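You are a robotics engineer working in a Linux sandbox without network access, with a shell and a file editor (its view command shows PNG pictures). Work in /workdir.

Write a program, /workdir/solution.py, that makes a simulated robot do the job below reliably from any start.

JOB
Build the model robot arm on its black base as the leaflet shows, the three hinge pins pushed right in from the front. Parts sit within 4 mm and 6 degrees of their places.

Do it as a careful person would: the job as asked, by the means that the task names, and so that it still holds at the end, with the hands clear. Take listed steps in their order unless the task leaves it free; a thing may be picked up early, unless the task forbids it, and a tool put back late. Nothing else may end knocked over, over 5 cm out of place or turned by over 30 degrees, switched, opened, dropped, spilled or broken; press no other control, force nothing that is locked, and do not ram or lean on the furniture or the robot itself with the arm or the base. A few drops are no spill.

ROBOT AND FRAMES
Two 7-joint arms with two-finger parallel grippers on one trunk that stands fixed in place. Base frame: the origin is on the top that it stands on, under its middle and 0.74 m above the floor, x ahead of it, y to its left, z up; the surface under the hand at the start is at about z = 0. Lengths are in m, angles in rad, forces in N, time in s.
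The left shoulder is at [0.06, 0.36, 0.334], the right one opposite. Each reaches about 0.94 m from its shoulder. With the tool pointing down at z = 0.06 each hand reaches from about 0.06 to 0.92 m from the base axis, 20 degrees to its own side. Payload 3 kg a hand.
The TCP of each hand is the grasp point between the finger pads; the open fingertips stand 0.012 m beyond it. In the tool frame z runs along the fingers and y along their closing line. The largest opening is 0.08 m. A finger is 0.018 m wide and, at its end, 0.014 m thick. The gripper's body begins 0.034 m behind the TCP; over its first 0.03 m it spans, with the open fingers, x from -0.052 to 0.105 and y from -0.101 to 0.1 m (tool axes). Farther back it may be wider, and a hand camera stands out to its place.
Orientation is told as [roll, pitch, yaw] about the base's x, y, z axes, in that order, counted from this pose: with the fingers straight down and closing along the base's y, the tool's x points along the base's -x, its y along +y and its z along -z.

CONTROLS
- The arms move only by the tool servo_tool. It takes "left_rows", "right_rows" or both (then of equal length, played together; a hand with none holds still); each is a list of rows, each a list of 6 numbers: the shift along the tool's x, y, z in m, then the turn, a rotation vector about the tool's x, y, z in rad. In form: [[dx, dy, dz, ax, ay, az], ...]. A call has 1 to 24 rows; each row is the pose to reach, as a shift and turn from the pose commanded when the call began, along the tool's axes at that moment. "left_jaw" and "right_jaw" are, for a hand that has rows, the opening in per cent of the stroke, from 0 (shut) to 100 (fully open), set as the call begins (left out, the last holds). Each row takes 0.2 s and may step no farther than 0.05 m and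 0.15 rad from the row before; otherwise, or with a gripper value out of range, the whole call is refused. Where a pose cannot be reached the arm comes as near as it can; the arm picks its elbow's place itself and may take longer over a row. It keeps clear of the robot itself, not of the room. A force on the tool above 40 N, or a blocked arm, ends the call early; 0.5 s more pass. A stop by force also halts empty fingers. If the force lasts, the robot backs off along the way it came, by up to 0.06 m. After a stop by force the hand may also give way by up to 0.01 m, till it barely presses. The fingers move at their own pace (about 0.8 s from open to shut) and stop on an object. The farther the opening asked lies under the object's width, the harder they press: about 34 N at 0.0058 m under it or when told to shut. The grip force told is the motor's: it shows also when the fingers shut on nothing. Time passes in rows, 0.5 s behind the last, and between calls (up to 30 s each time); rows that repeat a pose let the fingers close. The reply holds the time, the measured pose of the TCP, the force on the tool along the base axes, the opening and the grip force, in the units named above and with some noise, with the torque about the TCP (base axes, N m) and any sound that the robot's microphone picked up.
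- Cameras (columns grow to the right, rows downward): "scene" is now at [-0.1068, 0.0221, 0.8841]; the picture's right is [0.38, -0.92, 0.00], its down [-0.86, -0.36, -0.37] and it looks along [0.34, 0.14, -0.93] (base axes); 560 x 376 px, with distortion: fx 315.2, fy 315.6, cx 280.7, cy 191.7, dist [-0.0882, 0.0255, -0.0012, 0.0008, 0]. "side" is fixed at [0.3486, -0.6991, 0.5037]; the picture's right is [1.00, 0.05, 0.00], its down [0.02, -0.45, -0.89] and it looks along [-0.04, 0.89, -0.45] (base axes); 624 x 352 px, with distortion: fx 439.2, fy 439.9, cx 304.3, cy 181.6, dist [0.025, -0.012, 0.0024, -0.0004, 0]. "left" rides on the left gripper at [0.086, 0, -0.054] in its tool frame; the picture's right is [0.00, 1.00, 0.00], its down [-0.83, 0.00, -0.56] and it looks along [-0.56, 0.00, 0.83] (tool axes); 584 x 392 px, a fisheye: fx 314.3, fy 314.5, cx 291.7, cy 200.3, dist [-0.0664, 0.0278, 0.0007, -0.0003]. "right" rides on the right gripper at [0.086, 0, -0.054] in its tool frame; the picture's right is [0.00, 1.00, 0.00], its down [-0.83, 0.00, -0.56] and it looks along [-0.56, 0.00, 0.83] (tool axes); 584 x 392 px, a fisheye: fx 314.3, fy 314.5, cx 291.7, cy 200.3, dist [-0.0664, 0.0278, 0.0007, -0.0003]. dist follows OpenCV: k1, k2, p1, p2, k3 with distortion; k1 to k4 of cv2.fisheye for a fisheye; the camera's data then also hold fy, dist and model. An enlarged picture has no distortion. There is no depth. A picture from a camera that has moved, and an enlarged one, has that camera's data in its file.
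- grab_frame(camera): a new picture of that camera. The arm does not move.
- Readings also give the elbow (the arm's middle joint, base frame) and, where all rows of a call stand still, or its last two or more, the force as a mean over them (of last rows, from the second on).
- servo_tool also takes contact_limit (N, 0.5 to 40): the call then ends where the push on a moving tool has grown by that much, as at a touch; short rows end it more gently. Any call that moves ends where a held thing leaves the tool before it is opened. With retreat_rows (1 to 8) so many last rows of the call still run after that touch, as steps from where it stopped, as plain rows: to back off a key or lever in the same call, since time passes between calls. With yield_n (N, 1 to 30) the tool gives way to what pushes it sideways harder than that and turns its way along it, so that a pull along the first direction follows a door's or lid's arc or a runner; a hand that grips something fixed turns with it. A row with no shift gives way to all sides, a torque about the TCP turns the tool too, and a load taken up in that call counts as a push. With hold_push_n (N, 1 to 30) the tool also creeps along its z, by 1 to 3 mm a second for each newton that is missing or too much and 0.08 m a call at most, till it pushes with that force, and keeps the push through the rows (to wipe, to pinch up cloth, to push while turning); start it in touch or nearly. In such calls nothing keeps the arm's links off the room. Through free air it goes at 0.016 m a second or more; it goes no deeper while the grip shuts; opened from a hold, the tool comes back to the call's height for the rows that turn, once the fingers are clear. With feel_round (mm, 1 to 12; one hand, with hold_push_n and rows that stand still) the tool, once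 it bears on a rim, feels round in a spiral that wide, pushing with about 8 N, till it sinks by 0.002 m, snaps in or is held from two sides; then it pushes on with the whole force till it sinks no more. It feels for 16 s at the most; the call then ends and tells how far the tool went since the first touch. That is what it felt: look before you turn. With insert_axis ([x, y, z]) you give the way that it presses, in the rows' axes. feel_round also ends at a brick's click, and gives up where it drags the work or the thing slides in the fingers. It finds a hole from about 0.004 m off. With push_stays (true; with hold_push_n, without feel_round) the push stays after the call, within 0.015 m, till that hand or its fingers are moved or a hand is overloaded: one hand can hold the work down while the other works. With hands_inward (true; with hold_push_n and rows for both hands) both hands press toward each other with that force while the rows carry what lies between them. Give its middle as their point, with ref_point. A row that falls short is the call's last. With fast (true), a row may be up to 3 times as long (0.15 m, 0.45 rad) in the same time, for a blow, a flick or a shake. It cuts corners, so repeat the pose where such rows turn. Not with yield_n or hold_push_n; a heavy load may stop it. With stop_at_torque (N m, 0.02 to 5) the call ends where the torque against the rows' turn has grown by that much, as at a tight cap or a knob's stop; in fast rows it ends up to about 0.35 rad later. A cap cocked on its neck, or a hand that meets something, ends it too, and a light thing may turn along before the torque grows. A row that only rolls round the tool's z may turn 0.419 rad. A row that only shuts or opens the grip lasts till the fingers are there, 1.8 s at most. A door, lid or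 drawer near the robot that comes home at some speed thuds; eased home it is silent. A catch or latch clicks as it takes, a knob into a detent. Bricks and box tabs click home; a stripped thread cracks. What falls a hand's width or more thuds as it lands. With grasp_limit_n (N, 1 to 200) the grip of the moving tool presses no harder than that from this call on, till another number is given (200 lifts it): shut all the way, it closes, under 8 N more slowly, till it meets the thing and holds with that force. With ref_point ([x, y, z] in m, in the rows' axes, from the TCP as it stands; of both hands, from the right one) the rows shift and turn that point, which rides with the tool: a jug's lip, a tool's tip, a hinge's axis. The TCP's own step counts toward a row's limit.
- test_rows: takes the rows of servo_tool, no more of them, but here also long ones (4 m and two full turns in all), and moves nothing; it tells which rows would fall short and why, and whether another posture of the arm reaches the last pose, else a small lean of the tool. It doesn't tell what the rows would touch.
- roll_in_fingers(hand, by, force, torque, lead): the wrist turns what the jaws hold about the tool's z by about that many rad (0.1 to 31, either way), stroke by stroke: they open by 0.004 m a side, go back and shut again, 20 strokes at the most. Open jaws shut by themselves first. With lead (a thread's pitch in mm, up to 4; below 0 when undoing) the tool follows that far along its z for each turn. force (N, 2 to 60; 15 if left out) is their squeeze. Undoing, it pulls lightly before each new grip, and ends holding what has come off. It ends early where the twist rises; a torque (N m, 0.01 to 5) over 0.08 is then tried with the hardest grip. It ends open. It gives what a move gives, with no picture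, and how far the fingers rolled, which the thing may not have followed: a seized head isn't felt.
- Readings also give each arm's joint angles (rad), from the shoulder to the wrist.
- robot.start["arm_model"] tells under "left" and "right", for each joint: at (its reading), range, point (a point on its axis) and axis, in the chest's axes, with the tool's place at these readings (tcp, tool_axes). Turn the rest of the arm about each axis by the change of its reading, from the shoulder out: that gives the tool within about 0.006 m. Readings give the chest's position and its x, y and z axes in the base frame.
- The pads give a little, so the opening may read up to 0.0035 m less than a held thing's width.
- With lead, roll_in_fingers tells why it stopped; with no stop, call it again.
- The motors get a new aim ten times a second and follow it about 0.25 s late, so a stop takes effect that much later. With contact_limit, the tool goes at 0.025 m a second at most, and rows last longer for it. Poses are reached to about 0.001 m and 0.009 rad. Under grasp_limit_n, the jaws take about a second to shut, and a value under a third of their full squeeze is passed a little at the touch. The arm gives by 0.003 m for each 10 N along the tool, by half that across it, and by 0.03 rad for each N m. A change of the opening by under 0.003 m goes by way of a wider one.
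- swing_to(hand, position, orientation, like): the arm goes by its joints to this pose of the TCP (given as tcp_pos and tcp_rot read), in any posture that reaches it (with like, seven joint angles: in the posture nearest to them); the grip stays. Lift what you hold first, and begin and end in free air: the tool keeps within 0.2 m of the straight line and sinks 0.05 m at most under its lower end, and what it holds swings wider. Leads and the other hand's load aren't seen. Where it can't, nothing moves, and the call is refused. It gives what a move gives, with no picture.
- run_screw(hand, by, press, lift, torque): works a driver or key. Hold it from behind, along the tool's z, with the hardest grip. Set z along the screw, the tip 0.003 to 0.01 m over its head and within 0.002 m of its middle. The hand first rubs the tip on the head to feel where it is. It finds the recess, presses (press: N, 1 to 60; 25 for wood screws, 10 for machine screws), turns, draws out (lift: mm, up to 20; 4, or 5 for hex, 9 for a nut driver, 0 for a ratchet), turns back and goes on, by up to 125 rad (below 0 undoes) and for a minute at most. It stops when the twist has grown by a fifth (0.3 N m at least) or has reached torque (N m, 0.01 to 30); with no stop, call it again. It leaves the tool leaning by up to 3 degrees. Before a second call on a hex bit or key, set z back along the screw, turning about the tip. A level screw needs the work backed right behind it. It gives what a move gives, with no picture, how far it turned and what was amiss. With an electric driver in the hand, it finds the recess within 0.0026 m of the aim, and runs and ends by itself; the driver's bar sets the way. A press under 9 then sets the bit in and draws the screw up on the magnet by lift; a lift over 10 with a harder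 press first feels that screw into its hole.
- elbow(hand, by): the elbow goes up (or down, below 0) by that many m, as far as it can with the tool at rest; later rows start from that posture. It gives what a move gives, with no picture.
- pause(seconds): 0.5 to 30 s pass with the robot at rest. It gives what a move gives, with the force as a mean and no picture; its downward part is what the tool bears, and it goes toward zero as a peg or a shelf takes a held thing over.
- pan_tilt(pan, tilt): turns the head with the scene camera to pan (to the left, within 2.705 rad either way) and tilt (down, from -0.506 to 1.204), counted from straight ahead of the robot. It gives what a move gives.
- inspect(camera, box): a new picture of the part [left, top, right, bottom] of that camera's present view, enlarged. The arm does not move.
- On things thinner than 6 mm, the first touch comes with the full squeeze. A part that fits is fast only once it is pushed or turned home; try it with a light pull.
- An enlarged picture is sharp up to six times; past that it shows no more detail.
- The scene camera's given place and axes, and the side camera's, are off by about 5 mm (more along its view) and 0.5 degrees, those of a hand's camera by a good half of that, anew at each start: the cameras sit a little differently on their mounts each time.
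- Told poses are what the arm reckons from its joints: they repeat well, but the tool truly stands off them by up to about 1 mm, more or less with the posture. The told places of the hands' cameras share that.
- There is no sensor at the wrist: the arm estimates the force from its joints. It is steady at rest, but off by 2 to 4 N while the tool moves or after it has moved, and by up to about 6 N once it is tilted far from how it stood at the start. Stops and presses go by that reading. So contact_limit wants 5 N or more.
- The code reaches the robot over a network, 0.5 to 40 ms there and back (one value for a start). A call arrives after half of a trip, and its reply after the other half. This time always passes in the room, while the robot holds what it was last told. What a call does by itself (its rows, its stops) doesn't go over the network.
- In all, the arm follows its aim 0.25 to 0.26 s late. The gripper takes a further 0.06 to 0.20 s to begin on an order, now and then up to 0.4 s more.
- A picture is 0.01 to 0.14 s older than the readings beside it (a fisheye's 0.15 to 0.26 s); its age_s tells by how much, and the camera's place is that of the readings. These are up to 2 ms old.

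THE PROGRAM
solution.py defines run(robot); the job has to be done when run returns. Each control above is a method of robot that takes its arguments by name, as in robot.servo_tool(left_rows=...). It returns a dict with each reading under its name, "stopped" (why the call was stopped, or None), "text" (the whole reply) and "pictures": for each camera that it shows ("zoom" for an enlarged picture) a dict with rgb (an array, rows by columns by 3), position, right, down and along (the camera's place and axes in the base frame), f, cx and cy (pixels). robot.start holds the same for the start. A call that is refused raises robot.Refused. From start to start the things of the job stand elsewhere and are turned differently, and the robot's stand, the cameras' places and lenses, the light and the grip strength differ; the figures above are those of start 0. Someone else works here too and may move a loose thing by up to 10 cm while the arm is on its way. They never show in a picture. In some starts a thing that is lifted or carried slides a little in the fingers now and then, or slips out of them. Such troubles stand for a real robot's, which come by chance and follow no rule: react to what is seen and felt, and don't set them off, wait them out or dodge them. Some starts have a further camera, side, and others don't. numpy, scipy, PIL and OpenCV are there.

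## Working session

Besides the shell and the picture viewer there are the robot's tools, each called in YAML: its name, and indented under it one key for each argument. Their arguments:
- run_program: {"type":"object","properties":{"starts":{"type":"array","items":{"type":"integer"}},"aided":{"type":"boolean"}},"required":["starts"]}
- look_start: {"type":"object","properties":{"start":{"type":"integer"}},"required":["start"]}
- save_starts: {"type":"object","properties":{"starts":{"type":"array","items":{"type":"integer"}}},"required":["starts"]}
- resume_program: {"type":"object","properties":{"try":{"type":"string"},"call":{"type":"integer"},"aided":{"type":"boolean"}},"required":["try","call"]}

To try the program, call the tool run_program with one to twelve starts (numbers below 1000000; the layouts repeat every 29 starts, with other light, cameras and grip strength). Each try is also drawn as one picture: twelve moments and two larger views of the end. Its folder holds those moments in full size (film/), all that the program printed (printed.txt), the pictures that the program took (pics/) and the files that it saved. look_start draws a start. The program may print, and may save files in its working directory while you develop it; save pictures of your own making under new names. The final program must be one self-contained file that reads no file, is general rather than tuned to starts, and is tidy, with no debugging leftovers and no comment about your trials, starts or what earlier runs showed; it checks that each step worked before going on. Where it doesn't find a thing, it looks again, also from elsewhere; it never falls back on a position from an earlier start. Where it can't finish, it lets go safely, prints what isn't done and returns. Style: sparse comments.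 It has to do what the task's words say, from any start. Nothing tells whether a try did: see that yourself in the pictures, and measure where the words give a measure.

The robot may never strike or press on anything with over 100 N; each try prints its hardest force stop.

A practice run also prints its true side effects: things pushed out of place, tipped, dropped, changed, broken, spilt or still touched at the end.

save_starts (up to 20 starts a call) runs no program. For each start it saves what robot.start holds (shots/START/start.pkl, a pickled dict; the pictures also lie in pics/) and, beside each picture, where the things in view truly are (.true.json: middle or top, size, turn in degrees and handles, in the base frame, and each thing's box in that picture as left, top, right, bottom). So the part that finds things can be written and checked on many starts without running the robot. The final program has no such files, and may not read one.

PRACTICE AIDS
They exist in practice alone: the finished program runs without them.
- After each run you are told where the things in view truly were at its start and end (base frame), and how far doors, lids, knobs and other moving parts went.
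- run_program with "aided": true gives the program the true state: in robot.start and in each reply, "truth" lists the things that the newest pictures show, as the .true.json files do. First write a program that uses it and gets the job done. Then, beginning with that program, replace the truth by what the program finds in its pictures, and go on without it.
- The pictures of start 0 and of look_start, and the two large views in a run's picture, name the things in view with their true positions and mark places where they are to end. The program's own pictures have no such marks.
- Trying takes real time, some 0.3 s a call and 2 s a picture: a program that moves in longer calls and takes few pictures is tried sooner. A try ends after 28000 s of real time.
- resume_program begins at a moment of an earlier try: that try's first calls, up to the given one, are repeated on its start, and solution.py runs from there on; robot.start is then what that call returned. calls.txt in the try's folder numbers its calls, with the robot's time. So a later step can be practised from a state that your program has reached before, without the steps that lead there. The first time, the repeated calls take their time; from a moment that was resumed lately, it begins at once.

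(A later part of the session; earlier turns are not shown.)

```bash
cd /workdir && cat src/e_plan.py
```

```text
# ---------------------------------------------------------------- free space

AMPLE, SHY = 40 * MM, 12 * MM
UP, DOWN_TO_TABLE = 40 * MM * EZ, 25 * MM * EZ


class Part:
    def __init__(self, kind, T, step=None):
        self.kind, self.T, self.step = kind, T, step
        self.due, self.outward, self.examined = None, UP, len(kind.twins) == 1
        self.moves = self.presses = 0

    @property
    def middle(self):
        return apply(self.T, self.kind.shape.middle)

    @property
    def corners(self):
        return apply(self.T, self.kind.shape.corners)

    def same(self, kind, T):
        shift, angle = gap(self.T, kind.nearest(T, self.T))
        return kind is self.kind and shift < 10 * MM and angle < 20 * DEG


class Table:
    """How far it is to the things on the table other than the kit, given a map of how high they may be."""
    CELL, LAYER = 4 * MM, 8 * MM
    X, Y, Z = np.arange(-0.24, 1.0, CELL), np.arange(-1.0, 1.16, CELL), np.arange(0, 0.62, LAYER)
    CELLS = np.stack(np.meshgrid(X, Y, [0.0], indexing="ij"), -1)[:, :, 0]
    LEVELS = np.array([0, 16, 40, 70, 100, 140, 180, 225, 275, 370, 480, 1500]) * MM

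    def __init__(self, height):
        self.field = np.full((len(self.Z), *height.shape), 255, np.uint8)
        for floor, level in zip(self.LEVELS, self.LEVELS[1:]):
            away = cv2.distanceTransform((height <= floor).astype(np.uint8), cv2.DIST_L2, 5).clip(0, 1000) * self.CELL
            for k in np.flatnonzero(self.Z < level + 0.13):
                if k == 0 or self.Z[k] > level:
                    layer = (np.hypot(away, max(self.Z[k] - level, 0)) / MM).clip(0, 255).astype(np.uint8)
                np.minimum(self.field[k], layer, out=self.field[k])

    @classmethod
    def index(cls, x, y):
        return tuple(((v - axis[0]) / cls.CELL + 0.5).clip(0, len(axis) - 1).astype(int)
                     for v, axis in ((x, cls.X), (y, cls.Y)))

    def room(self, x, y, z):
        layer = (z / self.LAYER + 0.5).clip(0, len(self.Z) - 1).astype(int)
        return np.minimum(self.field[(layer, *self.index(x, y))] * MM, z)


class Obstacles:
    """The table and solids; each solid is taken as a box whose upright edges may be rounded."""

    def __init__(self, table, placed):
        self.table, placed = table, placed + MAST_FOOT * bool(table)
        self.axes = np.reshape([T[:3, :3] for _, T in placed], (-1, 3, 3))
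        self.middles = np.reshape([apply(T, solid.middle) for solid, T in placed], (-1, 3))
        self.halves = np.reshape([solid.half for solid, _ in placed], (-1, 3))
        self.roundings = [solid.rounding for solid, _ in placed]
        self.extents = np.einsum("nij,nj->ni", abs(self.axes), self.halves)

    def room(self, points, radii=0.0, ample=AMPLE):
        xyz = np.ascontiguousarray(points.reshape(-1, 3).T)
        reach = ample + np.max(radii)
        room = self.table.room(*xyz) if self.table else np.full(xyz.shape[1], reach)
        lows, highs = self.middles - self.extents - reach, self.middles + self.extents + reach
        for k in np.flatnonzero(((lows < xyz.max(1)) & (highs > xyz.min(1))).all(1)):
            i = np.flatnonzero((xyz[2] < highs[k, 2]) & (xyz[1] > lows[k, 1]) & (xyz[1] < highs[k, 1])
                               & (xyz[0] > lows[k, 0]) & (xyz[0] < highs[k, 0]))
            if len(i):
                u, v, w = abs(self.axes[k].T @ (xyz[:, i] - self.middles[k, :, None])) - self.halves[k, :, None]
                r = self.roundings[k]
                room[i] = np.minimum(room[i], past_corner(past_corner(u + r, v + r) - r, w))
        return np.minimum(room.reshape(points.shape[:-1]) - radii, ample)


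def past_corner(u, v):
    far = np.maximum(u, v)
    return np.where(np.minimum(u, v) > 0, np.sqrt(u * u + v * v), far)


def placed(parts):
    return [(solid, part.T) for part in parts for solid in part.kind.shape.solids]


def between_balls(points, radii, others, other_radii):
    points, others = points.astype(np.float32), others.astype(np.float32)
    square = dot(points, points)[..., None, :] - 2 * others @ points.swapaxes(-1, -2) + dot(others, others)[..., None]
    return (np.sqrt(np.maximum(square, 0)) - other_radii[:, None].astype(np.float32)).min(-2) - radii


def moved_balls(T, balls):
    return np.c_[apply(T, balls[:, :3]), balls[:, 3]]


def load_balls(shape, T):
    """Balls that cover a shape at T."""
    balls = []
    for solid in shape.solids:
        counts = np.ceil(solid.half / (11 * MM)).astype(int)
        cell = solid.half / counts
        for index in np.ndindex(*counts):
            balls.append([*(solid.middle - solid.half + (2 * np.array(index) + 1) * cell), 0.85 * np.linalg.norm(cell)])
    return moved_balls(T, np.array(balls))


class Space:
    """What one arm has to keep clear of: obstacles, the rest of the robot, and itself."""
    LEVERS = np.array([0.75, 0.75, 0.5, 0.55, 0.25, 0.28, 0.14])

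    def __init__(self, arm, obstacles, robot_balls, shy=SHY):
        self.arm, self.obstacles, self.shy = arm, obstacles, shy
        self.others = np.vstack([robot_balls, (np.array(MAST[8:]) - [0, 0, 0, 8]) * MM])

    def room(self, q, gear, touching=False):
        """Clearance of each ball of the arm and of the gear on its tool; touching gear may near the obstacles."""
        arm, n = self.arm, len(self.arm.radii)
        (points, radii), owner = arm.balls(q, gear), np.r_[arm.owner, [7] * len(gear)]
        room = np.full(points.shape[:2], AMPLE)
        span = slice(5, n if touching else None)
        room[:, span] = self.obstacles.room(points[:, span], radii[span])
        own = between_balls(points, radii, self.others[:, :3], self.others[:, 3])
        low = owner >= 4
        own[:, low] = np.minimum(own[:, low], between_balls(points[:, low], radii[low], arm.foot[:, :3], arm.foot[:, 3]))
        for moving, fixed in (((owner == 4) & (np.arange(len(owner)) > 21), owner <= 1),
                              (owner >= 5, owner <= 2), (owner == 7, (owner == 3) | (np.arange(len(owner)) == 20))):
            gaps = between_balls(points[:, moving], radii[moving], points[:, fixed], radii[fixed])
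            own[:, moving] = np.minimum(own[:, moving], gaps)
        return np.minimum(room, own - self.shy)

    def route(self, start, goal, gear, margin, known=()):
        """Postures to swing through from start to goal, or None; the known postures are tried first."""
        ends = np.array([start, goal])
        tight = self.room(ends, gear) - 2 * MM

        def length(a, b):
            return np.linalg.norm((a - b) * self.LEVERS, axis=-1)

        def free(q):
            ramp = 0.1 * np.maximum(length(q[:, None], ends) - 0.02, 0)
            need = np.minimum((tight + ramp[..., None]).min(1), margin)
            return (self.room(q, gear) >= need).all(1)

        def farthest(a, b):
            q = np.linspace(a, b, int(length(a, b) / 0.012) + 2)
            ok = free(q[::4])
            ok = free(q) if ok.all() else free(q[:4 * ok.argmin() + 1])
            return b if ok.all() else q[max(ok.argmin() - 3, 0)]

        def grow(tree, q):
            chain = tree[length(np.array([c[-1] for c in tree]), q).argmin()]
            end = farthest(chain[-1], q)
            if end is q or length(end, chain[-1]) > 0.02:
                tree.append(chain := chain + [end])
            return chain

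        def vias():
            yield from [goal, *known]
            rng = np.random.default_rng(int(margin / MM))
            for sigma in np.repeat([0.15, 0.25, 0.4, 0.6, 0.9, 1.2], 2):
                q = start + rng.uniform(-0.1, 1.1, (60, 1)) * (goal - start) + rng.normal(0, sigma, (60, 7))
                q = np.clip(q, self.arm.low + 0.1, self.arm.high - 0.1)
                q = q[free(q)]
                yield from q[np.argsort(length(q, start) + length(q, goal))[:12]]

        trees = [[start]], [[goal]]
        for via, side in ((via, side) for via in vias() for side in (0, 1)):
            one = grow(trees[side], via)
            two = grow(trees[1 - side], one[-1])
            if one[-1] is two[-1]:
                rest, path = (one + two[-2::-1])[::1 - 2 * side], [start]
                while len(rest) > 1:
                    rest = rest[next(k for k in range(len(rest))[::-1] if k == 1 or farthest(rest[0], rest[k]) is rest[k]):]
                    path.append(rest[0])
                return self.split(path)
        return None

    def split(self, path):
        """Cuts a path into swings along which the tool keeps near a straight line."""
        out = []
        for a, b in zip(path, path[1:]):
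            p = self.arm.frames(np.linspace(a, b, 17))[:, 6, :3, 3]
            astray = np.linalg.norm(p - np.linspace(p[0], p[-1], 17), axis=1).max()
            if astray > 0.14 or p[:, 2].min() < min(p[0, 2], p[-1, 2]) - 0.03:
                out += self.split([a, (a + b) / 2, b])
            else:
                out.append(b)
        return out


# ---------------------------------------------------------------- grips and reaches

PAD_MIDDLE = 3.5 * MM
PAD = np.array([(x, 0, z) for x in np.linspace(-8, 8, 17) for z in np.linspace(-4, 11, 9)]) * MM
SKEWS = np.array([0, -12, 12, -24, 24, -36, 36]) * DEG
EASY = np.array([0, 0.1, 0, 2.0, 0, 1.05, -0.785])


def shortfall(value, enough):
    return np.maximum(1 - value / enough, 0) ** 2


class Grip:
    """The tool's pose in a part's frame."""

    def __init__(self, T, width, cost=0.0):
        self.T, self.width, self.cost = T, width, cost


@functools.cache
def grips_of(kind):
    grips, known = [], np.zeros((1, 4, 4))
    for pinch in kind.pinches:
        found = []
        for angle in np.arange(0, 360, 5 if kind.round else 10) * DEG:
            z = turn(pinch.axis * angle) @ (EX if pinch.axis[2] else EZ)
            for y in (pinch.axis, -pinch.axis):
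                T = pose(np.c_[np.cross(y, z), y, z], pinch.middle - (PAD_MIDDLE + pinch.shallow) * z)
                if (kind.shape.distance(apply(T, both_fingers(FINGER_SKIN, pinch.width + 2 * MM))).min() > 0.5 * MM
                        and kind.shape.distance(apply(T, HAND_SKIN)).min() > 5 * MM):
                    found.append((T, (kind.shape.distance(apply(T, both_fingers(PAD, pinch.width))) < 0.4 * MM).mean()))
        best = max((touch for _, touch in found), default=0)
        for T, touch in found:
            if touch > 0.7 * best and abs(known - T).max((1, 2)).min() > 1e-4:
                grips.append(Grip(T, pinch.width, pinch.cost + 0.5 * (1 - touch / best)))
                known = np.vstack([known, kind.turns @ T])
    return grips


def skewed(tools, skew):
    """Tool poses turned about the upright through their pads."""
    tools, pads = tools.copy(), tools[..., :3, 3] + PAD_MIDDLE * tools[..., :3, 2]
    tools[..., :3, :3] = rz(skew) @ tools[..., :3, :3]
    tools[..., :3, 3] = pads - PAD_MIDDLE * tools[..., :3, 2]
    return tools


def span(width, skew):
    """How far apart the pads stand on a part that lies askew between them."""
    return width / np.cos(skew) + 20 * MM * np.tan(abs(skew))


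def skew_cost(skew):
    return (skew != 0) * 1.5 + 3 * abs(skew)


def lean_cost(poses):
    lean = np.arccos(np.clip(-poses[..., 2, 2], -1, 1))
    return np.where(lean < 101 * DEG, 0.35 * (lean / (45 * DEG)) ** 2, np.inf)


def posture_cost(arm, q):
    away = (q * arm.signs - EASY) * [0.1, 0.15, 0.2, 0.1, 0.15, 0.12, 0.1]
    return dot(away, away) + shortfall(arm.slack(q), 0.35)


def straight(A, B, step=20 * MM):
    shift, angle = gap(A, B)
    n = max(1, int(np.ceil(max(shift / step, angle / 0.1))))
    return [blend(A, B, (k + 1) / n) for k in range(n)]


def through(poses, step):
    return [poses[0]] + [T for A, B in zip(poses, poses[1:]) for T in straight(A, B, step)]


class Reach:
    """A swing to the start of a trail of postures, then straight moves through before, T and after."""

    def __init__(self, before, T, after, opening, skew, trails, costs):
        self.before, self.T, self.after, self.opening, self.skew = before, T, after, opening, skew
        self.trails, self.costs, self.cost, self.trail = trails, costs, costs.min(), trails[costs.argmin()]


def squeeze_cost(room):
    """The cost of the room (poses, points) left round the fingers and round the hand's body."""
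    fingers, body = room
    cost = 0.6 * shortfall(fingers, 6 * MM) + 2 * shortfall(body, 18 * MM)
    return np.where((fingers > MM) & (body > 4 * MM), cost, np.inf)


class Visit:
    """Ways for a hand to take a part at a pose, or to put it there; outward is the shift that frees the part.

    costs holds an estimate for each grip and each turn of the part; improve makes a grip's best one firmer."""

    def __init__(self, space, part, outward, taking, grips=None, askew=False):
        self.space, self.obstacles, self.part, self.outward, self.taking = space, space.obstacles, part, outward, taking
        self.grips = grips or grips_of(part.kind)
        self.own = np.array([grip.cost for grip in self.grips])
        self.tools = (part.T @ part.kind.turns) @ np.array([grip.T for grip in self.grips])[:, None]
        self.itself = Obstacles(None, placed([part]))
        skews = SKEWS if askew and not part.kind.round and part.kind is not RING else SKEWS[:1]
        self.skews = np.repeat(skews, self.tools.shape[1])
        self.tools = np.concatenate([skewed(self.tools, skew) for skew in skews], 1)
        self.extra = np.broadcast_to(skew_cost(self.skews), self.tools.shape[:2])
        for T in space.arm.shunned:
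            off = self.tools - T
            self.extra = self.extra + 1.5 * np.exp(-(off[..., :3, :3] ** 2).sum((2, 3)) / 0.4 - (off[..., 3] ** 2).sum(2) / 0.002)
        self.costs = lean_cost(self.tools) + 0.4 + self.extra
        self.least, self.stage, self.reaches = self.costs.min(1), np.zeros(len(self.grips), int), {}

    def squeeze(self, poses, points, fingers):
        room = self.obstacles.room(carried(poses, points), ample=18 * MM)
        return squeeze_cost((room[:, :fingers].min(1), room[:, fingers:].min(1)))

    def arm_cost(self, q, gear):
        arm, room = self.space.arm, self.space.room(q, gear, True).min(1)
        return (posture_cost(arm, q) + np.where(room > 0, 1.5 * shortfall(room, 30 * MM), np.inf)
                + 2 * shortfall(arm.nimbleness(q), 0.09))

    def improve(self, g, most):
        """Works on grip g if it has not passed stage most yet; tells whether it did."""
        grip, costs, arm = self.grips[g], self.costs[g], self.space.arm
        live, k = np.flatnonzero(np.isfinite(costs)), costs.argmin()
        if self.stage[g] > most or (g, k) in self.reaches:
            return False
        if self.stage[g] == 0:
            costs[live] += self.squeeze(self.tools[g, live], hand_corners(grip.width + 7 * MM), 2 * len(FINGER_SKIN[::6]))
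        elif self.stage[g] == 1:
            q, index = arm.solve(self.tools[g, live], 20 if len(live) > 2 else 48)
            least = np.full(len(live), np.inf)
            if len(q):
                np.minimum.at(least, index, self.arm_cost(q, hand_balls(grip.width, arm.side)))
            costs[live] += least - 0.45
        else:
            reach = self.reaches[g, k] = self.reach(self.tools[g, k], grip, self.skews[k])
            costs[k] = reach.cost - 0.4 + self.extra[g, k] if reach else np.inf
        self.least[g], self.stage[g] = costs.min(), min(self.stage[g] + 1, 2)
        return True

    def hand_cost(self, poses, width, empty):
        """The cost of passing through these poses with the fingers that far apart."""
        poses, skin = np.array(through(poses, 13 * MM)), hand_skin(width)
        if empty and self.itself.room(carried(poses, skin), ample=2 * MM).min() < 1.5 * MM:
            return np.inf
        return self.squeeze(poses, skin, 2 * len(FINGER_SKIN)).max()

    def loaded_path(self, T, grip):
        """The way from T out into free air with the part in the hand, and its cost."""
        free = shifted(T, self.outward)
        cost, best = self.hand_cost([T, free], grip.width, False), (np.inf, None)
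        load = load_balls(self.part.kind.shape, free @ inv(grip.T))
        hand = moved_balls(free, hand_balls(grip.width, 1))
        back = -T[:3, 2]
        for k, way in enumerate((unit(self.outward), back, EZ, unit(back * [1, 1, 0.1])) if cost < np.inf else ()):
            shifts = np.linspace(0, 40 * MM, 4)[:, None, None] * way
            room = self.obstacles.room(load[:, :3] + shifts, load[:, 3]).min(1)
            end = min(room[-1], self.obstacles.room(hand[:, :3] + shifts[-1], hand[:, 3]).min())
            extra = 0.05 * k + 0.6 * shortfall(end, 25 * MM)
            if room.min() > min(room[0] - MM, 5 * MM) and cost + extra < best[0] - 0.05:
                away = shifted(free, shifts[-1, 0])
                total = max(cost, self.hand_cost([free, away], grip.width, False)) + extra
                best = min(best, (total, [free, away]), key=lambda b: b[0])
        return best

    def empty_path(self, T, width):
        """The way from T out into free air with open fingers, their opening, and its cost."""
        best = (np.inf, None, None)
        for k, way in enumerate((-T[:3, 2], unit(self.outward), EZ)):
            for spare, extra in ((9, 0), (6, 0.1), (3.5, 0.35)):
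                if extra + 0.2 * k < best[0] - 0.1:
                    opening, away = min(width + 2 * spare * MM, STROKE), shifted(T, 75 * MM * way)
                    total = self.hand_cost([T, away], opening, True) + extra + 0.2 * k
                    best = min(best, (total, [away], opening), key=lambda b: b[0])
        return best

    def reach(self, T, grip, skew):
        if skew:
            swept = apply(T @ inv(grip.T), self.part.kind.shape.points[::10])
            if self.obstacles.room(np.c_[swept[:, :2], np.maximum(swept[:, 2], 8 * MM)]).min() < 3 * MM:
                return None
        first, loaded = self.loaded_path(T, grip)
        second, empty, opening = self.empty_path(T, span(grip.width, skew)) if loaded else (np.inf, None, None)
        if not empty:
            return None
        before, after = (empty, loaded) if self.taking else (loaded[::-1], empty)
        arm, gear = self.space.arm, hand_balls(opening, self.space.arm.side)
        q = arm.solve(before[0])[0]
        costs = self.arm_cost(q, gear) if len(q) else np.array([np.inf])
        if costs.min() == np.inf:
            return None
        trails, ok = arm.follow(q[np.argsort(costs)[:min(14, np.isfinite(costs).sum())]],
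                                through(before + [T] + after, 30 * MM))
        if not ok.any():
            return None
        costs = self.arm_cost(trails[ok].reshape(-1, 7), gear).reshape(ok.sum(), -1).max(1)
        costs += max(first, second) + 0.3 * min(first, second) + lean_cost(T)
        return Reach(before, T, after, opening, skew, trails[ok], costs) if costs.min() < np.inf else None


class Transfer:
    """One grip for the visits of a leg: to take a part, to put it somewhere, or both."""

    def __init__(self, leg, g):
        self.hand, self.grip, self.part, self.goal = leg[0].space.arm, leg[0].grips[g], leg[0].part, leg[-1].part
        take, put = self.take, self.put = [v.reaches[g, v.costs[g].argmin()] for v in (leg[0], leg[-1])]
        if len(leg) > 1:
            costs = take.costs[:, None] + put.costs + 0.06 * abs(take.trails[:, None, -1] - put.trails[:, 0]).sum(2)
            i, k = np.unravel_index(costs.argmin(), costs.shape)
            take.trail, put.trail = take.trails[i], put.trails[k]
        else:
            put.trail = put.trails[np.argmin(put.costs + 0.06 * abs(put.trails[:, 0] - self.hand.q).sum(1))]


def cheapest(options, limit):
    """The cost and the transfers of the best option; an option is an extra cost and the legs to go one by one."""

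    def totals(leg):
        return leg[0].own + sum(visit.least for visit in leg)

    def total(n):
        return options[n][0] + sum(totals(leg).min() for leg in options[n][1])

    queue = sorted((total(n), n) for n in range(len(options)))
    while queue and queue[0][0] < limit:
        cost, n = queue[0]
        chosen = [(leg, totals(leg).argmin()) for leg in options[n][1]]
        if total(n) <= cost and not any(visit.improve(g, stage) for stage in range(3)
                                        for leg, g in chosen[::-1] for visit in leg[::-1]):
            return total(n), [Transfer(leg, g) for leg, g in chosen]
        heapq.heapreplace(queue, (total(n), n))
    return np.inf, None
```

```bash
cd /workdir && cat src/f_hand.py src/g_survey.py
```

```text
# ---------------------------------------------------------------- hands and cameras

MOUNT = pose(np.array([[0, 1, 0], [-0.8279, 0, -0.5609], [-0.5609, 0, 0.8279]]).T, (0.086, 0, -0.054))


class Mishap(Exception):
    """Something did not go as planned; the step starts again from what is there now."""


def camera_pose(data):
    R = Rotation.from_matrix(np.array([data["right"], data["down"], data["along"]]).T).as_matrix()
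    return pose(R, data["position"])


class Camera:
    """told is the pose that the robot reports; told @ fix is where the camera really sits."""

    def __init__(self, robot, name):
        self.robot, self.name, self.lens = robot, name, robot.start["pictures"][name]
        self.size = np.array(self.lens["rgb"].shape[1::-1])
        self.told, self.fix = camera_pose(self.lens), np.eye(4)

    @property
    def eye(self):
        return (self.told @ self.fix)[:3, 3]

    def turn(self, pan, tilt):
        self.robot.pan_tilt(pan=pan, tilt=tilt)

    def pixels(self, points):
        lens, v = self.lens, apply(inv(self.told @ self.fix), points)
        side = np.hypot(v[:, 0], v[:, 1]) + 1e-9
        angle, k = np.arctan2(side, v[:, 2]), lens["dist"]
        if lens.get("model") == "fisheye":
            r = angle * np.polyval([*k[::-1], 1], angle ** 2)
        else:
            r = np.tan(np.minimum(angle, 1.0))
            r *= 1 + k[0] * r ** 2 + k[1] * r ** 4
        return lens["f"] * v[:, :2] * (r / side)[:, None] + (lens["cx"], lens["cy"])

    def shows(self, points):
        uv = self.pixels(points)
        return ((uv > 0) & (uv < self.size)).all(1)

    def enlarged(self, middle, half):
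        half = np.clip(half, self.size.min() / 12, self.size / 2 - 1)
        middle = np.clip(middle, half + 0.5, self.size - half - 0.5)
        reply = self.robot.inspect(camera=self.name, box=np.r_[middle - half, middle + half].tolist())
        data = reply["pictures"]["zoom"]
        self.told = camera_pose(data)
        return Picture(data["rgb"], self.told @ self.fix, data["f"], (data["cx"], data["cy"]))

    def zoom(self, points, border):
        """An enlarged picture of the place where the points are."""
        uv = self.pixels(points).clip(0, self.size)
        border *= self.lens["f"] / np.linalg.norm(points.mean(0) - self.eye)
        return self.enlarged((uv.min(0) + uv.max(0)) / 2, np.ptp(uv, axis=0) / 2 + border)

    def overview(self, low, high, pixel=0.8 * MM):
        """Enlarged pictures of the table from low to high, joined as if the camera looked straight down."""
        self.told = camera_pose(self.robot.grab_frame(camera=self.name)["pictures"][self.name])
        width, height = ((np.array(high) - low) / pixel).astype(int)
        whole = Picture(np.zeros((height, width, 3), np.float32), pose(rx(np.pi), self.eye), self.eye[2] / pixel,
                        (self.eye[:2] - (low[0], high[1])) * (1, -1) / pixel)
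        whole.blind = np.ones((height, width), bool)
        ground = self.pixels(whole.ground(np.mgrid[:width:25, :height:25].reshape(2, -1).T))
        tiles = (4, 4) if self.name == "scene" else (3, 2)
        half = self.size / tiles / 2
        for index in np.ndindex(*tiles):
            middle = (2 * np.array(index) + 1) * half
            if (abs(ground - middle) < half).all(1).any():
                tile = self.enlarged(middle, 1.06 * half)
                warp = tile.matrix @ np.linalg.inv(whole.matrix)
                rgba = cv2.warpPerspective(np.dstack([tile.rgb, np.full_like(tile.rgb[..., 0], 255)]), warp, (width, height),
                                           flags=cv2.INTER_LINEAR | cv2.WARP_INVERSE_MAP)
                fresh, shared = (rgba[..., 3] == 255) & whole.blind, (rgba[..., 3] == 255) & ~whole.blind
                gain = np.median((whole.rgb[shared] + 1) / (rgba[shared, :3] + 1.0), axis=0) if shared.sum() > 99 else 1
                whole.rgb[fresh], whole.blind[fresh] = rgba[fresh, :3] * gain, False
        whole.rgb *= 130 / np.median(whole.rgb[~whole.blind, 1])
        return whole


class Hand(Arm):
    def __init__(self, robot, name):
        super().__init__(robot.start, name)
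        self.robot, self.camera = robot, Camera(robot, name)
        self.held = self.grip = None
        self.opening, self.way_out, self.wake, self.reach = STROKE, [], [], None
        self.read(robot.start)
        self.aim = self.T

    def read(self, reply):
        name = self.name
        self.T = pose(Rotation.from_euler("xyz", reply[name + "_tcp_rot"]).as_matrix() @ FINGERS_DOWN,
                      reply[name + "_tcp_pos"])
        self.q, self.width = np.array(reply[name + "_joint angles"]), reply[name + "_grip_width"]
        self.force = np.array(reply.get(name + "_mean force", reply[name + "_contact_force"]))
        self.camera.told = self.T @ MOUNT
        if self.held:
            self.held.T = self.T @ inv(self.grip.T)
        return reply["stopped"]

    @property
    def gear(self):
        balls = hand_balls(self.width, self.side)
        return np.vstack([balls, load_balls(self.held.kind.shape, inv(self.grip.T))]) if self.held else balls

    def rows(self, poses):
        steps = inv(self.aim) @ np.array(poses)
        return {self.name + "_rows": np.c_[steps[:, :3, 3], rotvec(steps[:, :3, :3])].tolist()}

    def reaches(self, poses):
        return "fall short" not in self.robot.test_rows(**self.rows(poses))["text"]

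    def play(self, poses, opening=None, **options):
        """Moves through poses, one a row; returns why it was stopped, if it was."""
        if opening is not None:
            options[self.name + "_jaw"] = float(np.clip(100 * opening / STROKE, 0, 100))
        for k in range(0, len(poses), 24):
            reply = self.robot.servo_tool(**self.rows(poses[k:k + 24]), **options)
            stopped = self.read(reply) or ("out of reach" if "out of reach" in reply["text"] else None)
            note("play", self.name, len(poses[k:k + 24]), options, "err", twist_to(poses[k:k + 24][-1], self.T, self.T[:3, 3]) * 1e3, "F", self.force, "w", self.width, stopped or "", odd(reply))  # dev
            self.aim = self.T if stopped else poses[k:k + 24][-1]
            if stopped:
                return stopped
        return None

    def move(self, *poses, step=20 * MM, **options):
        stopped = self.play(through([self.aim, *poses], step)[1:], **options)
        if stopped:
            raise Mishap(f"the {self.name} hand did not get through: {stopped}")

    def settle(self, T, away):
        """Comes to T by a last step long enough for the motors to take it in full."""
        self.move(twisted(T, np.r_[2.4 * MM * away, 0.024 * away], T[:3, 3]), T, step=12 * MM)

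    def rest(self):
        self.read(self.robot.pause(seconds=0.5))

    def open(self, opening):
        self.held, self.opening = None, opening
        self.play([self.aim], opening)

    def shut(self, part, grip):
        self.play([self.aim], 0.0)
        self.held, self.grip = part, grip
        if not self.holds:
            raise Mishap(f"the {part.kind.name} is not in the grip")

    @property
    def holds(self):
        return self.held is not None and -5 * MM < self.width - self.grip.width < 4 * MM

    def back_out(self):
        """Returns to free air from a tight place."""
        poses, self.way_out = self.way_out, []
        if poses:
            self.move(*poses, step=10 * MM)
        self.reach = None

    def stands_at(self, q):
        off = np.linalg.norm(np.subtract(*self.balls(np.array([self.q, q]), self.gear)[0]), axis=1)
        return off.max() < 60 * MM and off[len(self.radii):].max() < 10 * MM

    def swing(self, q, halvings=3):
        T, self.wake = self.tool(q), [self.q] + self.wake[:9]
        angles = Rotation.from_matrix(T[:3, :3] @ FINGERS_DOWN).as_euler("xyz")
        try:
            reply = self.robot.swing_to(hand=self.name, position=T[:3, 3].tolist(), orientation=angles.tolist(),
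                                        like=q.tolist())
        except self.robot.Refused:
            note("halved", halvings, self.name, self.q.round(3).tolist(), q.round(3).tolist())  # dev
            if not halvings:
                raise
            for via in ((self.q + q) / 2, q):
                self.swing(via, halvings - 1)
            return
        stopped = self.read(reply)
        self.aim = self.T if stopped else T
        note("swing", self.name, "t", reply["time"], "dq", (self.q - q).round(2), "err", twist_to(T, self.T, self.T[:3, 3]) * 1e3, stopped or "")  # dev
        if stopped:
            raise Mishap(f"the {self.name} arm was stopped: {stopped}")


# ---------------------------------------------------------------- finding things on the table

# log(red / green) and log(blue / green), counted from those of the wood
HUES = {"wood": (0, 0), "grey": (-0.19, 0.27), "teal": (-0.7, 0.28), "blue": (-0.55, 0.68), "yellow": (-0.05, -0.62),
        "red": (0.62, 0.1)}
ON_TABLE = spread([10, 10, 1.0], [0.3, 0.3, 10])
SHRINK = 2


def disc(radius):
    return cv2.getStructuringElement(cv2.MORPH_ELLIPSE, (2 * radius + 1,) * 2)


def fill(mask, uv, value=1):
    cv2.fillConvexPoly(mask, cv2.convexHull(np.round(np.clip(uv, -2e4, 2e4)).astype(np.int32)), value)


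@functools.cache
def headings(kind, stance):
    """The different poses of a part that lies in one of its stances, turned about the upright."""
    poses = np.array(spins(24 * int(np.ceil(kind.shape.radius / (45 * MM))))) @ kind.stances[stance]
    traces = np.einsum("aij,btij->abt", poses[:, :3, :3], (poses[:, None] @ kind.turns)[..., :3, :3]).max(2)
    return poses[~np.tril(traces > 2.9999, -1).any(1)]


def bulky(mask, size):
    return cv2.morphologyEx(mask.astype(np.uint8), cv2.MORPH_OPEN, np.ones((size | 1, size | 1), np.uint8)) > 0


class Overview:
    """A picture of the table from above with its pixels sorted by colour; the robot's balls and solids hide some."""

    def __init__(self, camera, picture, balls, solids):
        self.camera, self.picture, self.told = camera, picture, camera.told
        self.in_camera = inv(camera.told @ camera.fix) @ picture.T
        hidden = picture.blind.astype(np.uint8)
        rim = np.c_[circle(1, 16), np.zeros(16)]
        for *middle, radius in balls:
            points = middle + (radius + 4 * MM) * 1.05 * rim @ swing_between(EZ, unit(picture.eye - middle)).T
            if points[:, 2].max() < picture.eye[2] - 0.03:
                fill(hidden, picture.project(points))
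        for points in solids:
            fill(hidden, picture.project(points[points[:, 2] < picture.eye[2] - 0.005]))
        picture.blind = hidden > 0
        self.seen = ~picture.blind[::SHRINK, ::SHRINK]
        log = np.log(cv2.GaussianBlur(picture.rgb.astype(np.float32), (0, 0), 1)[::SHRINK, ::SHRINK] + 6)
        hue = log[..., ::2] - log[..., 1:2]
        known = hue[self.seen]
        warmth = known[:, 0] - known[:, 1]
        known = known[np.linalg.norm(known - np.median(known[warmth > np.percentile(warmth, 70)], 0), axis=1) < 0.12]
        away = np.linalg.norm((hue - np.median(known, 0))[..., None, :] - np.float32(list(HUES.values())), axis=3)
        self.hue = away.argmin(2)
        self.wood = self.seen & (away[..., 0] < 0.11)
        light, share = (cv2.blur(np.float32(v), (99, 99)) for v in (self.wood * log[..., 1], self.wood))
        self.light = log[..., 1] - light / (share + 1e-6)
        self.wood &= self.light > -0.8
        self.top = np.zeros(self.wood.shape, np.uint8)
        bare = cv2.morphologyEx(self.wood.astype(np.uint8), cv2.MORPH_OPEN, disc(3))
        fill(self.top, cv2.findNonZero(bare)[:, 0] if bare.any() else np.zeros((1, 2)))
        self.top[cv2.dilate(bulky(bare == 0, 99).astype(np.uint8), disc(3)) > 0] = 0

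    def realign(self):
        self.picture.T = self.told @ self.camera.fix @ self.in_camera

    def pixels(self, points):
        return self.picture.project(points) / SHRINK

    def cover(self, parts):
        mask = np.zeros(self.wood.shape, np.uint8)
        for solid, T in placed(parts):
            fill(mask, self.pixels(apply(T, solid.corners)))
        return cv2.dilate(mask, disc(1)) > 0

    def evidence(self, colour, parts):
        """Two layers: has the colour, and is not wood; 1 for yes, -1 for no, 0 where something may hide it."""
        number = lambda name: list(HUES).index(name if name in HUES else "grey")
        like = self.hue == number(colour)
        if colour == "black":
            like = like & (self.light < -0.45) | (self.hue == 0) & ~self.wood & (self.light < -0.8)
        elif colour == "white":
            like &= self.light > -0.1
        known = self.seen.copy()
        for k in range(1, len(HUES)):
            known &= ~((self.hue == k) & self.cover([p for p in parts if number(p.kind.shape.solids[0].colour) == k]))
        return np.dstack([np.where(like, 1, -1) * known, np.where(self.wood, -1, 1) * self.seen]).astype(np.float32)

    def match(self, kind, T, evidence, reach):
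        """How well the part's silhouette agrees with the evidence at best within reach, and at which pose."""
        first, eye = kind.shape.solids[0], apply(inv(T), self.picture.eye)
        solids = sorted(kind.shape.solids, key=lambda solid: -np.linalg.norm(solid.middle - eye))
        corners = [self.pixels(apply(T, solid.corners)) for solid in solids]
        low = np.floor(np.vstack(corners).min(0)).astype(int) - 5
        size = np.vstack(corners).max(0).astype(int) + 6 - low
        inside, whole = np.zeros((2, *size[::-1]), np.uint8)
        for solid, uv in zip(solids, corners):
            fill(whole, uv - low)
            fill(inside, uv - low, int(solid.colour == first.colour))
        ring = cv2.dilate(whole, disc(4)) - cv2.dilate(whole, disc(1))
        inside, ring, whole = (np.float32(mask / max(mask.sum(), 1)) for mask in (inside, ring, whole))
        kernel = np.dstack([0.5 * inside - 0.3 * ring, 0.2 * whole])
        scale = self.picture.pixel(apply(T, first.middle)) * SHRINK
        n = int(reach / scale)
        window = cv2.warpAffine(evidence, np.float32([[1, 0, n - low[0]], [0, 1, n - low[1]]]), tuple(size + 2 * n),
                                flags=cv2.INTER_NEAREST)
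        _, score, _, (u, v) = cv2.minMaxLoc(cv2.matchTemplate(window, kernel, cv2.TM_CCORR))
        return score, shifted(T, scale * np.array([u - n, n - v, 0]))

    def fitted(self, kind, T, others, reach, **options):
        corners = apply(T, kind.shape.corners)
        picture = self.picture.cut(corners, reach + 8 * MM)
        hiders = [(p.kind.shape, p.T) for p in others] + [(k.shape, T @ slot) for k, slot in kind.slots]
        return fit([Guess(kind.shape, T, ON_TABLE)], [View(picture, in_the_way(hiders, picture.eye, corners))], reach, **options)

    def belief(self, kind, guess, evidence):
        """From 0 to 1, how well edges and colours bear a fitted part out; few edges count for less."""
        edges = (guess.score() * guess.seen + 0.45 * 12) / (guess.seen + 12)
        return edges * np.clip(self.match(kind, guess.T, evidence, 0)[0] / 0.45, 0, 1)

    def find(self, kind, parts, fallen, refuted):
        """The best new sighting of a part, as laid out or fallen over: its belief and its pose."""
        first = kind.shape.solids[0]
        evidence = self.evidence(first.colour, parts)
        patches = cv2.morphologyEx((evidence[..., 0] > 0).astype(np.uint8), cv2.MORPH_CLOSE, disc(2))
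        depth = cv2.distanceTransform(patches, cv2.DIST_L2, 3) * self.top
        pixel = self.picture.pixel(np.zeros(3)) * SHRINK
        rough = []
        for _ in range(40):
            _, deepest, _, seed = cv2.minMaxLoc(depth)
            if deepest * pixel < min(0.3 * np.sort(first.half)[1], 7 * MM):
                break
            cv2.circle(depth, seed, int(max(kind.shape.radius / pixel, 1.5 * deepest)), 0, -1)
            for stance in range(1, len(kind.stances)) if fallen else (0,):
                for T in headings(kind, stance):
                    middle = apply(T, first.middle)
                    T = shifted(T, self.picture.ground(np.array(seed) * SHRINK, middle[2]) - middle)
                    rough.append(self.match(kind, T, evidence, kind.shape.radius))
        taken = Obstacles(None, placed(parts))
        rough = [r for r in rough if r[0] > 0.3 and taken.room(apply(r[1], kind.shape.points[::25])).min() > -5 * MM]
        rough = sorted(rough, key=lambda r: -r[0])[:30]
        slots = [Part(k, p.T @ slot) for p in parts for k, slot in p.kind.slots if k is kind and not fallen]
        rough += [self.match(kind, slot.T, evidence, 0) for slot in slots]
        quick = [(agree, self.fitted(kind, T, parts, 5 * MM, count=120, finest=5 * MM)) for agree, T in rough if agree > 0.3]
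        quick = [(agree + g.score(), g.T) for agree, g in quick if not any(p.same(kind, g.T) for p in parts + refuted)]
        close = [self.fitted(kind, T, parts, 3 * MM) for _, T in sorted(quick, key=lambda q: -q[0])[:4]]
        found = [(self.belief(kind, g, evidence) + 0.1 * any(slot.same(kind, g.T) for slot in slots), g.T) for g in close]
        return max(found, key=lambda f: f[0], default=(0.0, None))

    def misses(self, part, others):
        """Whether the picture shows that a part is no longer where it was."""
        points = apply(part.T, part.kind.shape.points[::20])
        if self.picture.shows(points).mean() < 0.6:
            return False
        guess = self.fitted(part.kind, part.T, others, 4 * MM)
        alone = self.fitted(part.kind, part.T, [], 4 * MM, finest=4 * MM)
        evidence = self.evidence(part.kind.shape.solids[0].colour, others)
        note("   still", part.kind.name, guess.seen, alone.seen, self.belief(part.kind, guess, evidence))  # dev
        return guess.seen > 0.5 * alone.seen and self.belief(part.kind, guess, evidence) < 0.55

    def under_cells(self, mask, level=0.0):
        uv = self.pixels(Table.CELLS + level * EZ).astype(np.float32)
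        return cv2.remap(mask.astype(np.uint8), uv[..., 0], uv[..., 1], cv2.INTER_NEAREST) > 0


def heights(sights, parts, small):
    """How high things other than the parts may stand on each cell of the table; small ones no higher than small."""
    x, y = Table.CELLS[..., 0], Table.CELLS[..., 1]
    height, seen, wood = np.full(x.shape, small), np.zeros(x.shape, bool), np.zeros(x.shape, bool)
    for sight in sights:
        bare = bulky(sight.wood, 3)
        clear = bare | (cv2.dilate(sight.cover(parts).astype(np.uint8), disc(2)) > 0)
        clear = ~bulky(~clear, 3) & sight.seen
        seen |= sight.under_cells(sight.seen)
        wood |= sight.under_cells(bare)
        for level in Table.LEVELS[Table.LEVELS < small]:
            free = sight.under_cells(clear, level)
            height[free] = np.minimum(height[free], level)
    wood = bulky(wood, 9)
    height[~bulky((height > 0) & seen, 3)] = 0
    aside = np.maximum(y - y[wood].max(), y[wood].min() - y)
    # a wide thing on the table is a leaflet, which leans back from its front edge
    boards = bulky((height > 0) & seen & (aside < 0) & (x > 0.3) & (x < x[wood].max()), 25)
    behind = cv2.dilate(np.cumsum(boards, axis=0).astype(np.float32), np.ones((1, 21))) * Table.CELL
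    height[~seen] = np.where(x > 0.34, 0.275, 0.016)[~seen]
    sloping = (height > 0) & (cv2.dilate(boards.astype(np.uint8), disc(10)) > 0)
    height[sloping] = np.maximum(height, np.minimum(1.9 * behind, 0.275))[sloping]
    height[aside > 0] = np.maximum(height, np.where((x > 0.34) & (aside > 0.06), 0.48, 0.14))[aside > 0]
    height[x > x[wood].max() - 5 * MM] = 1.5
    return height
```

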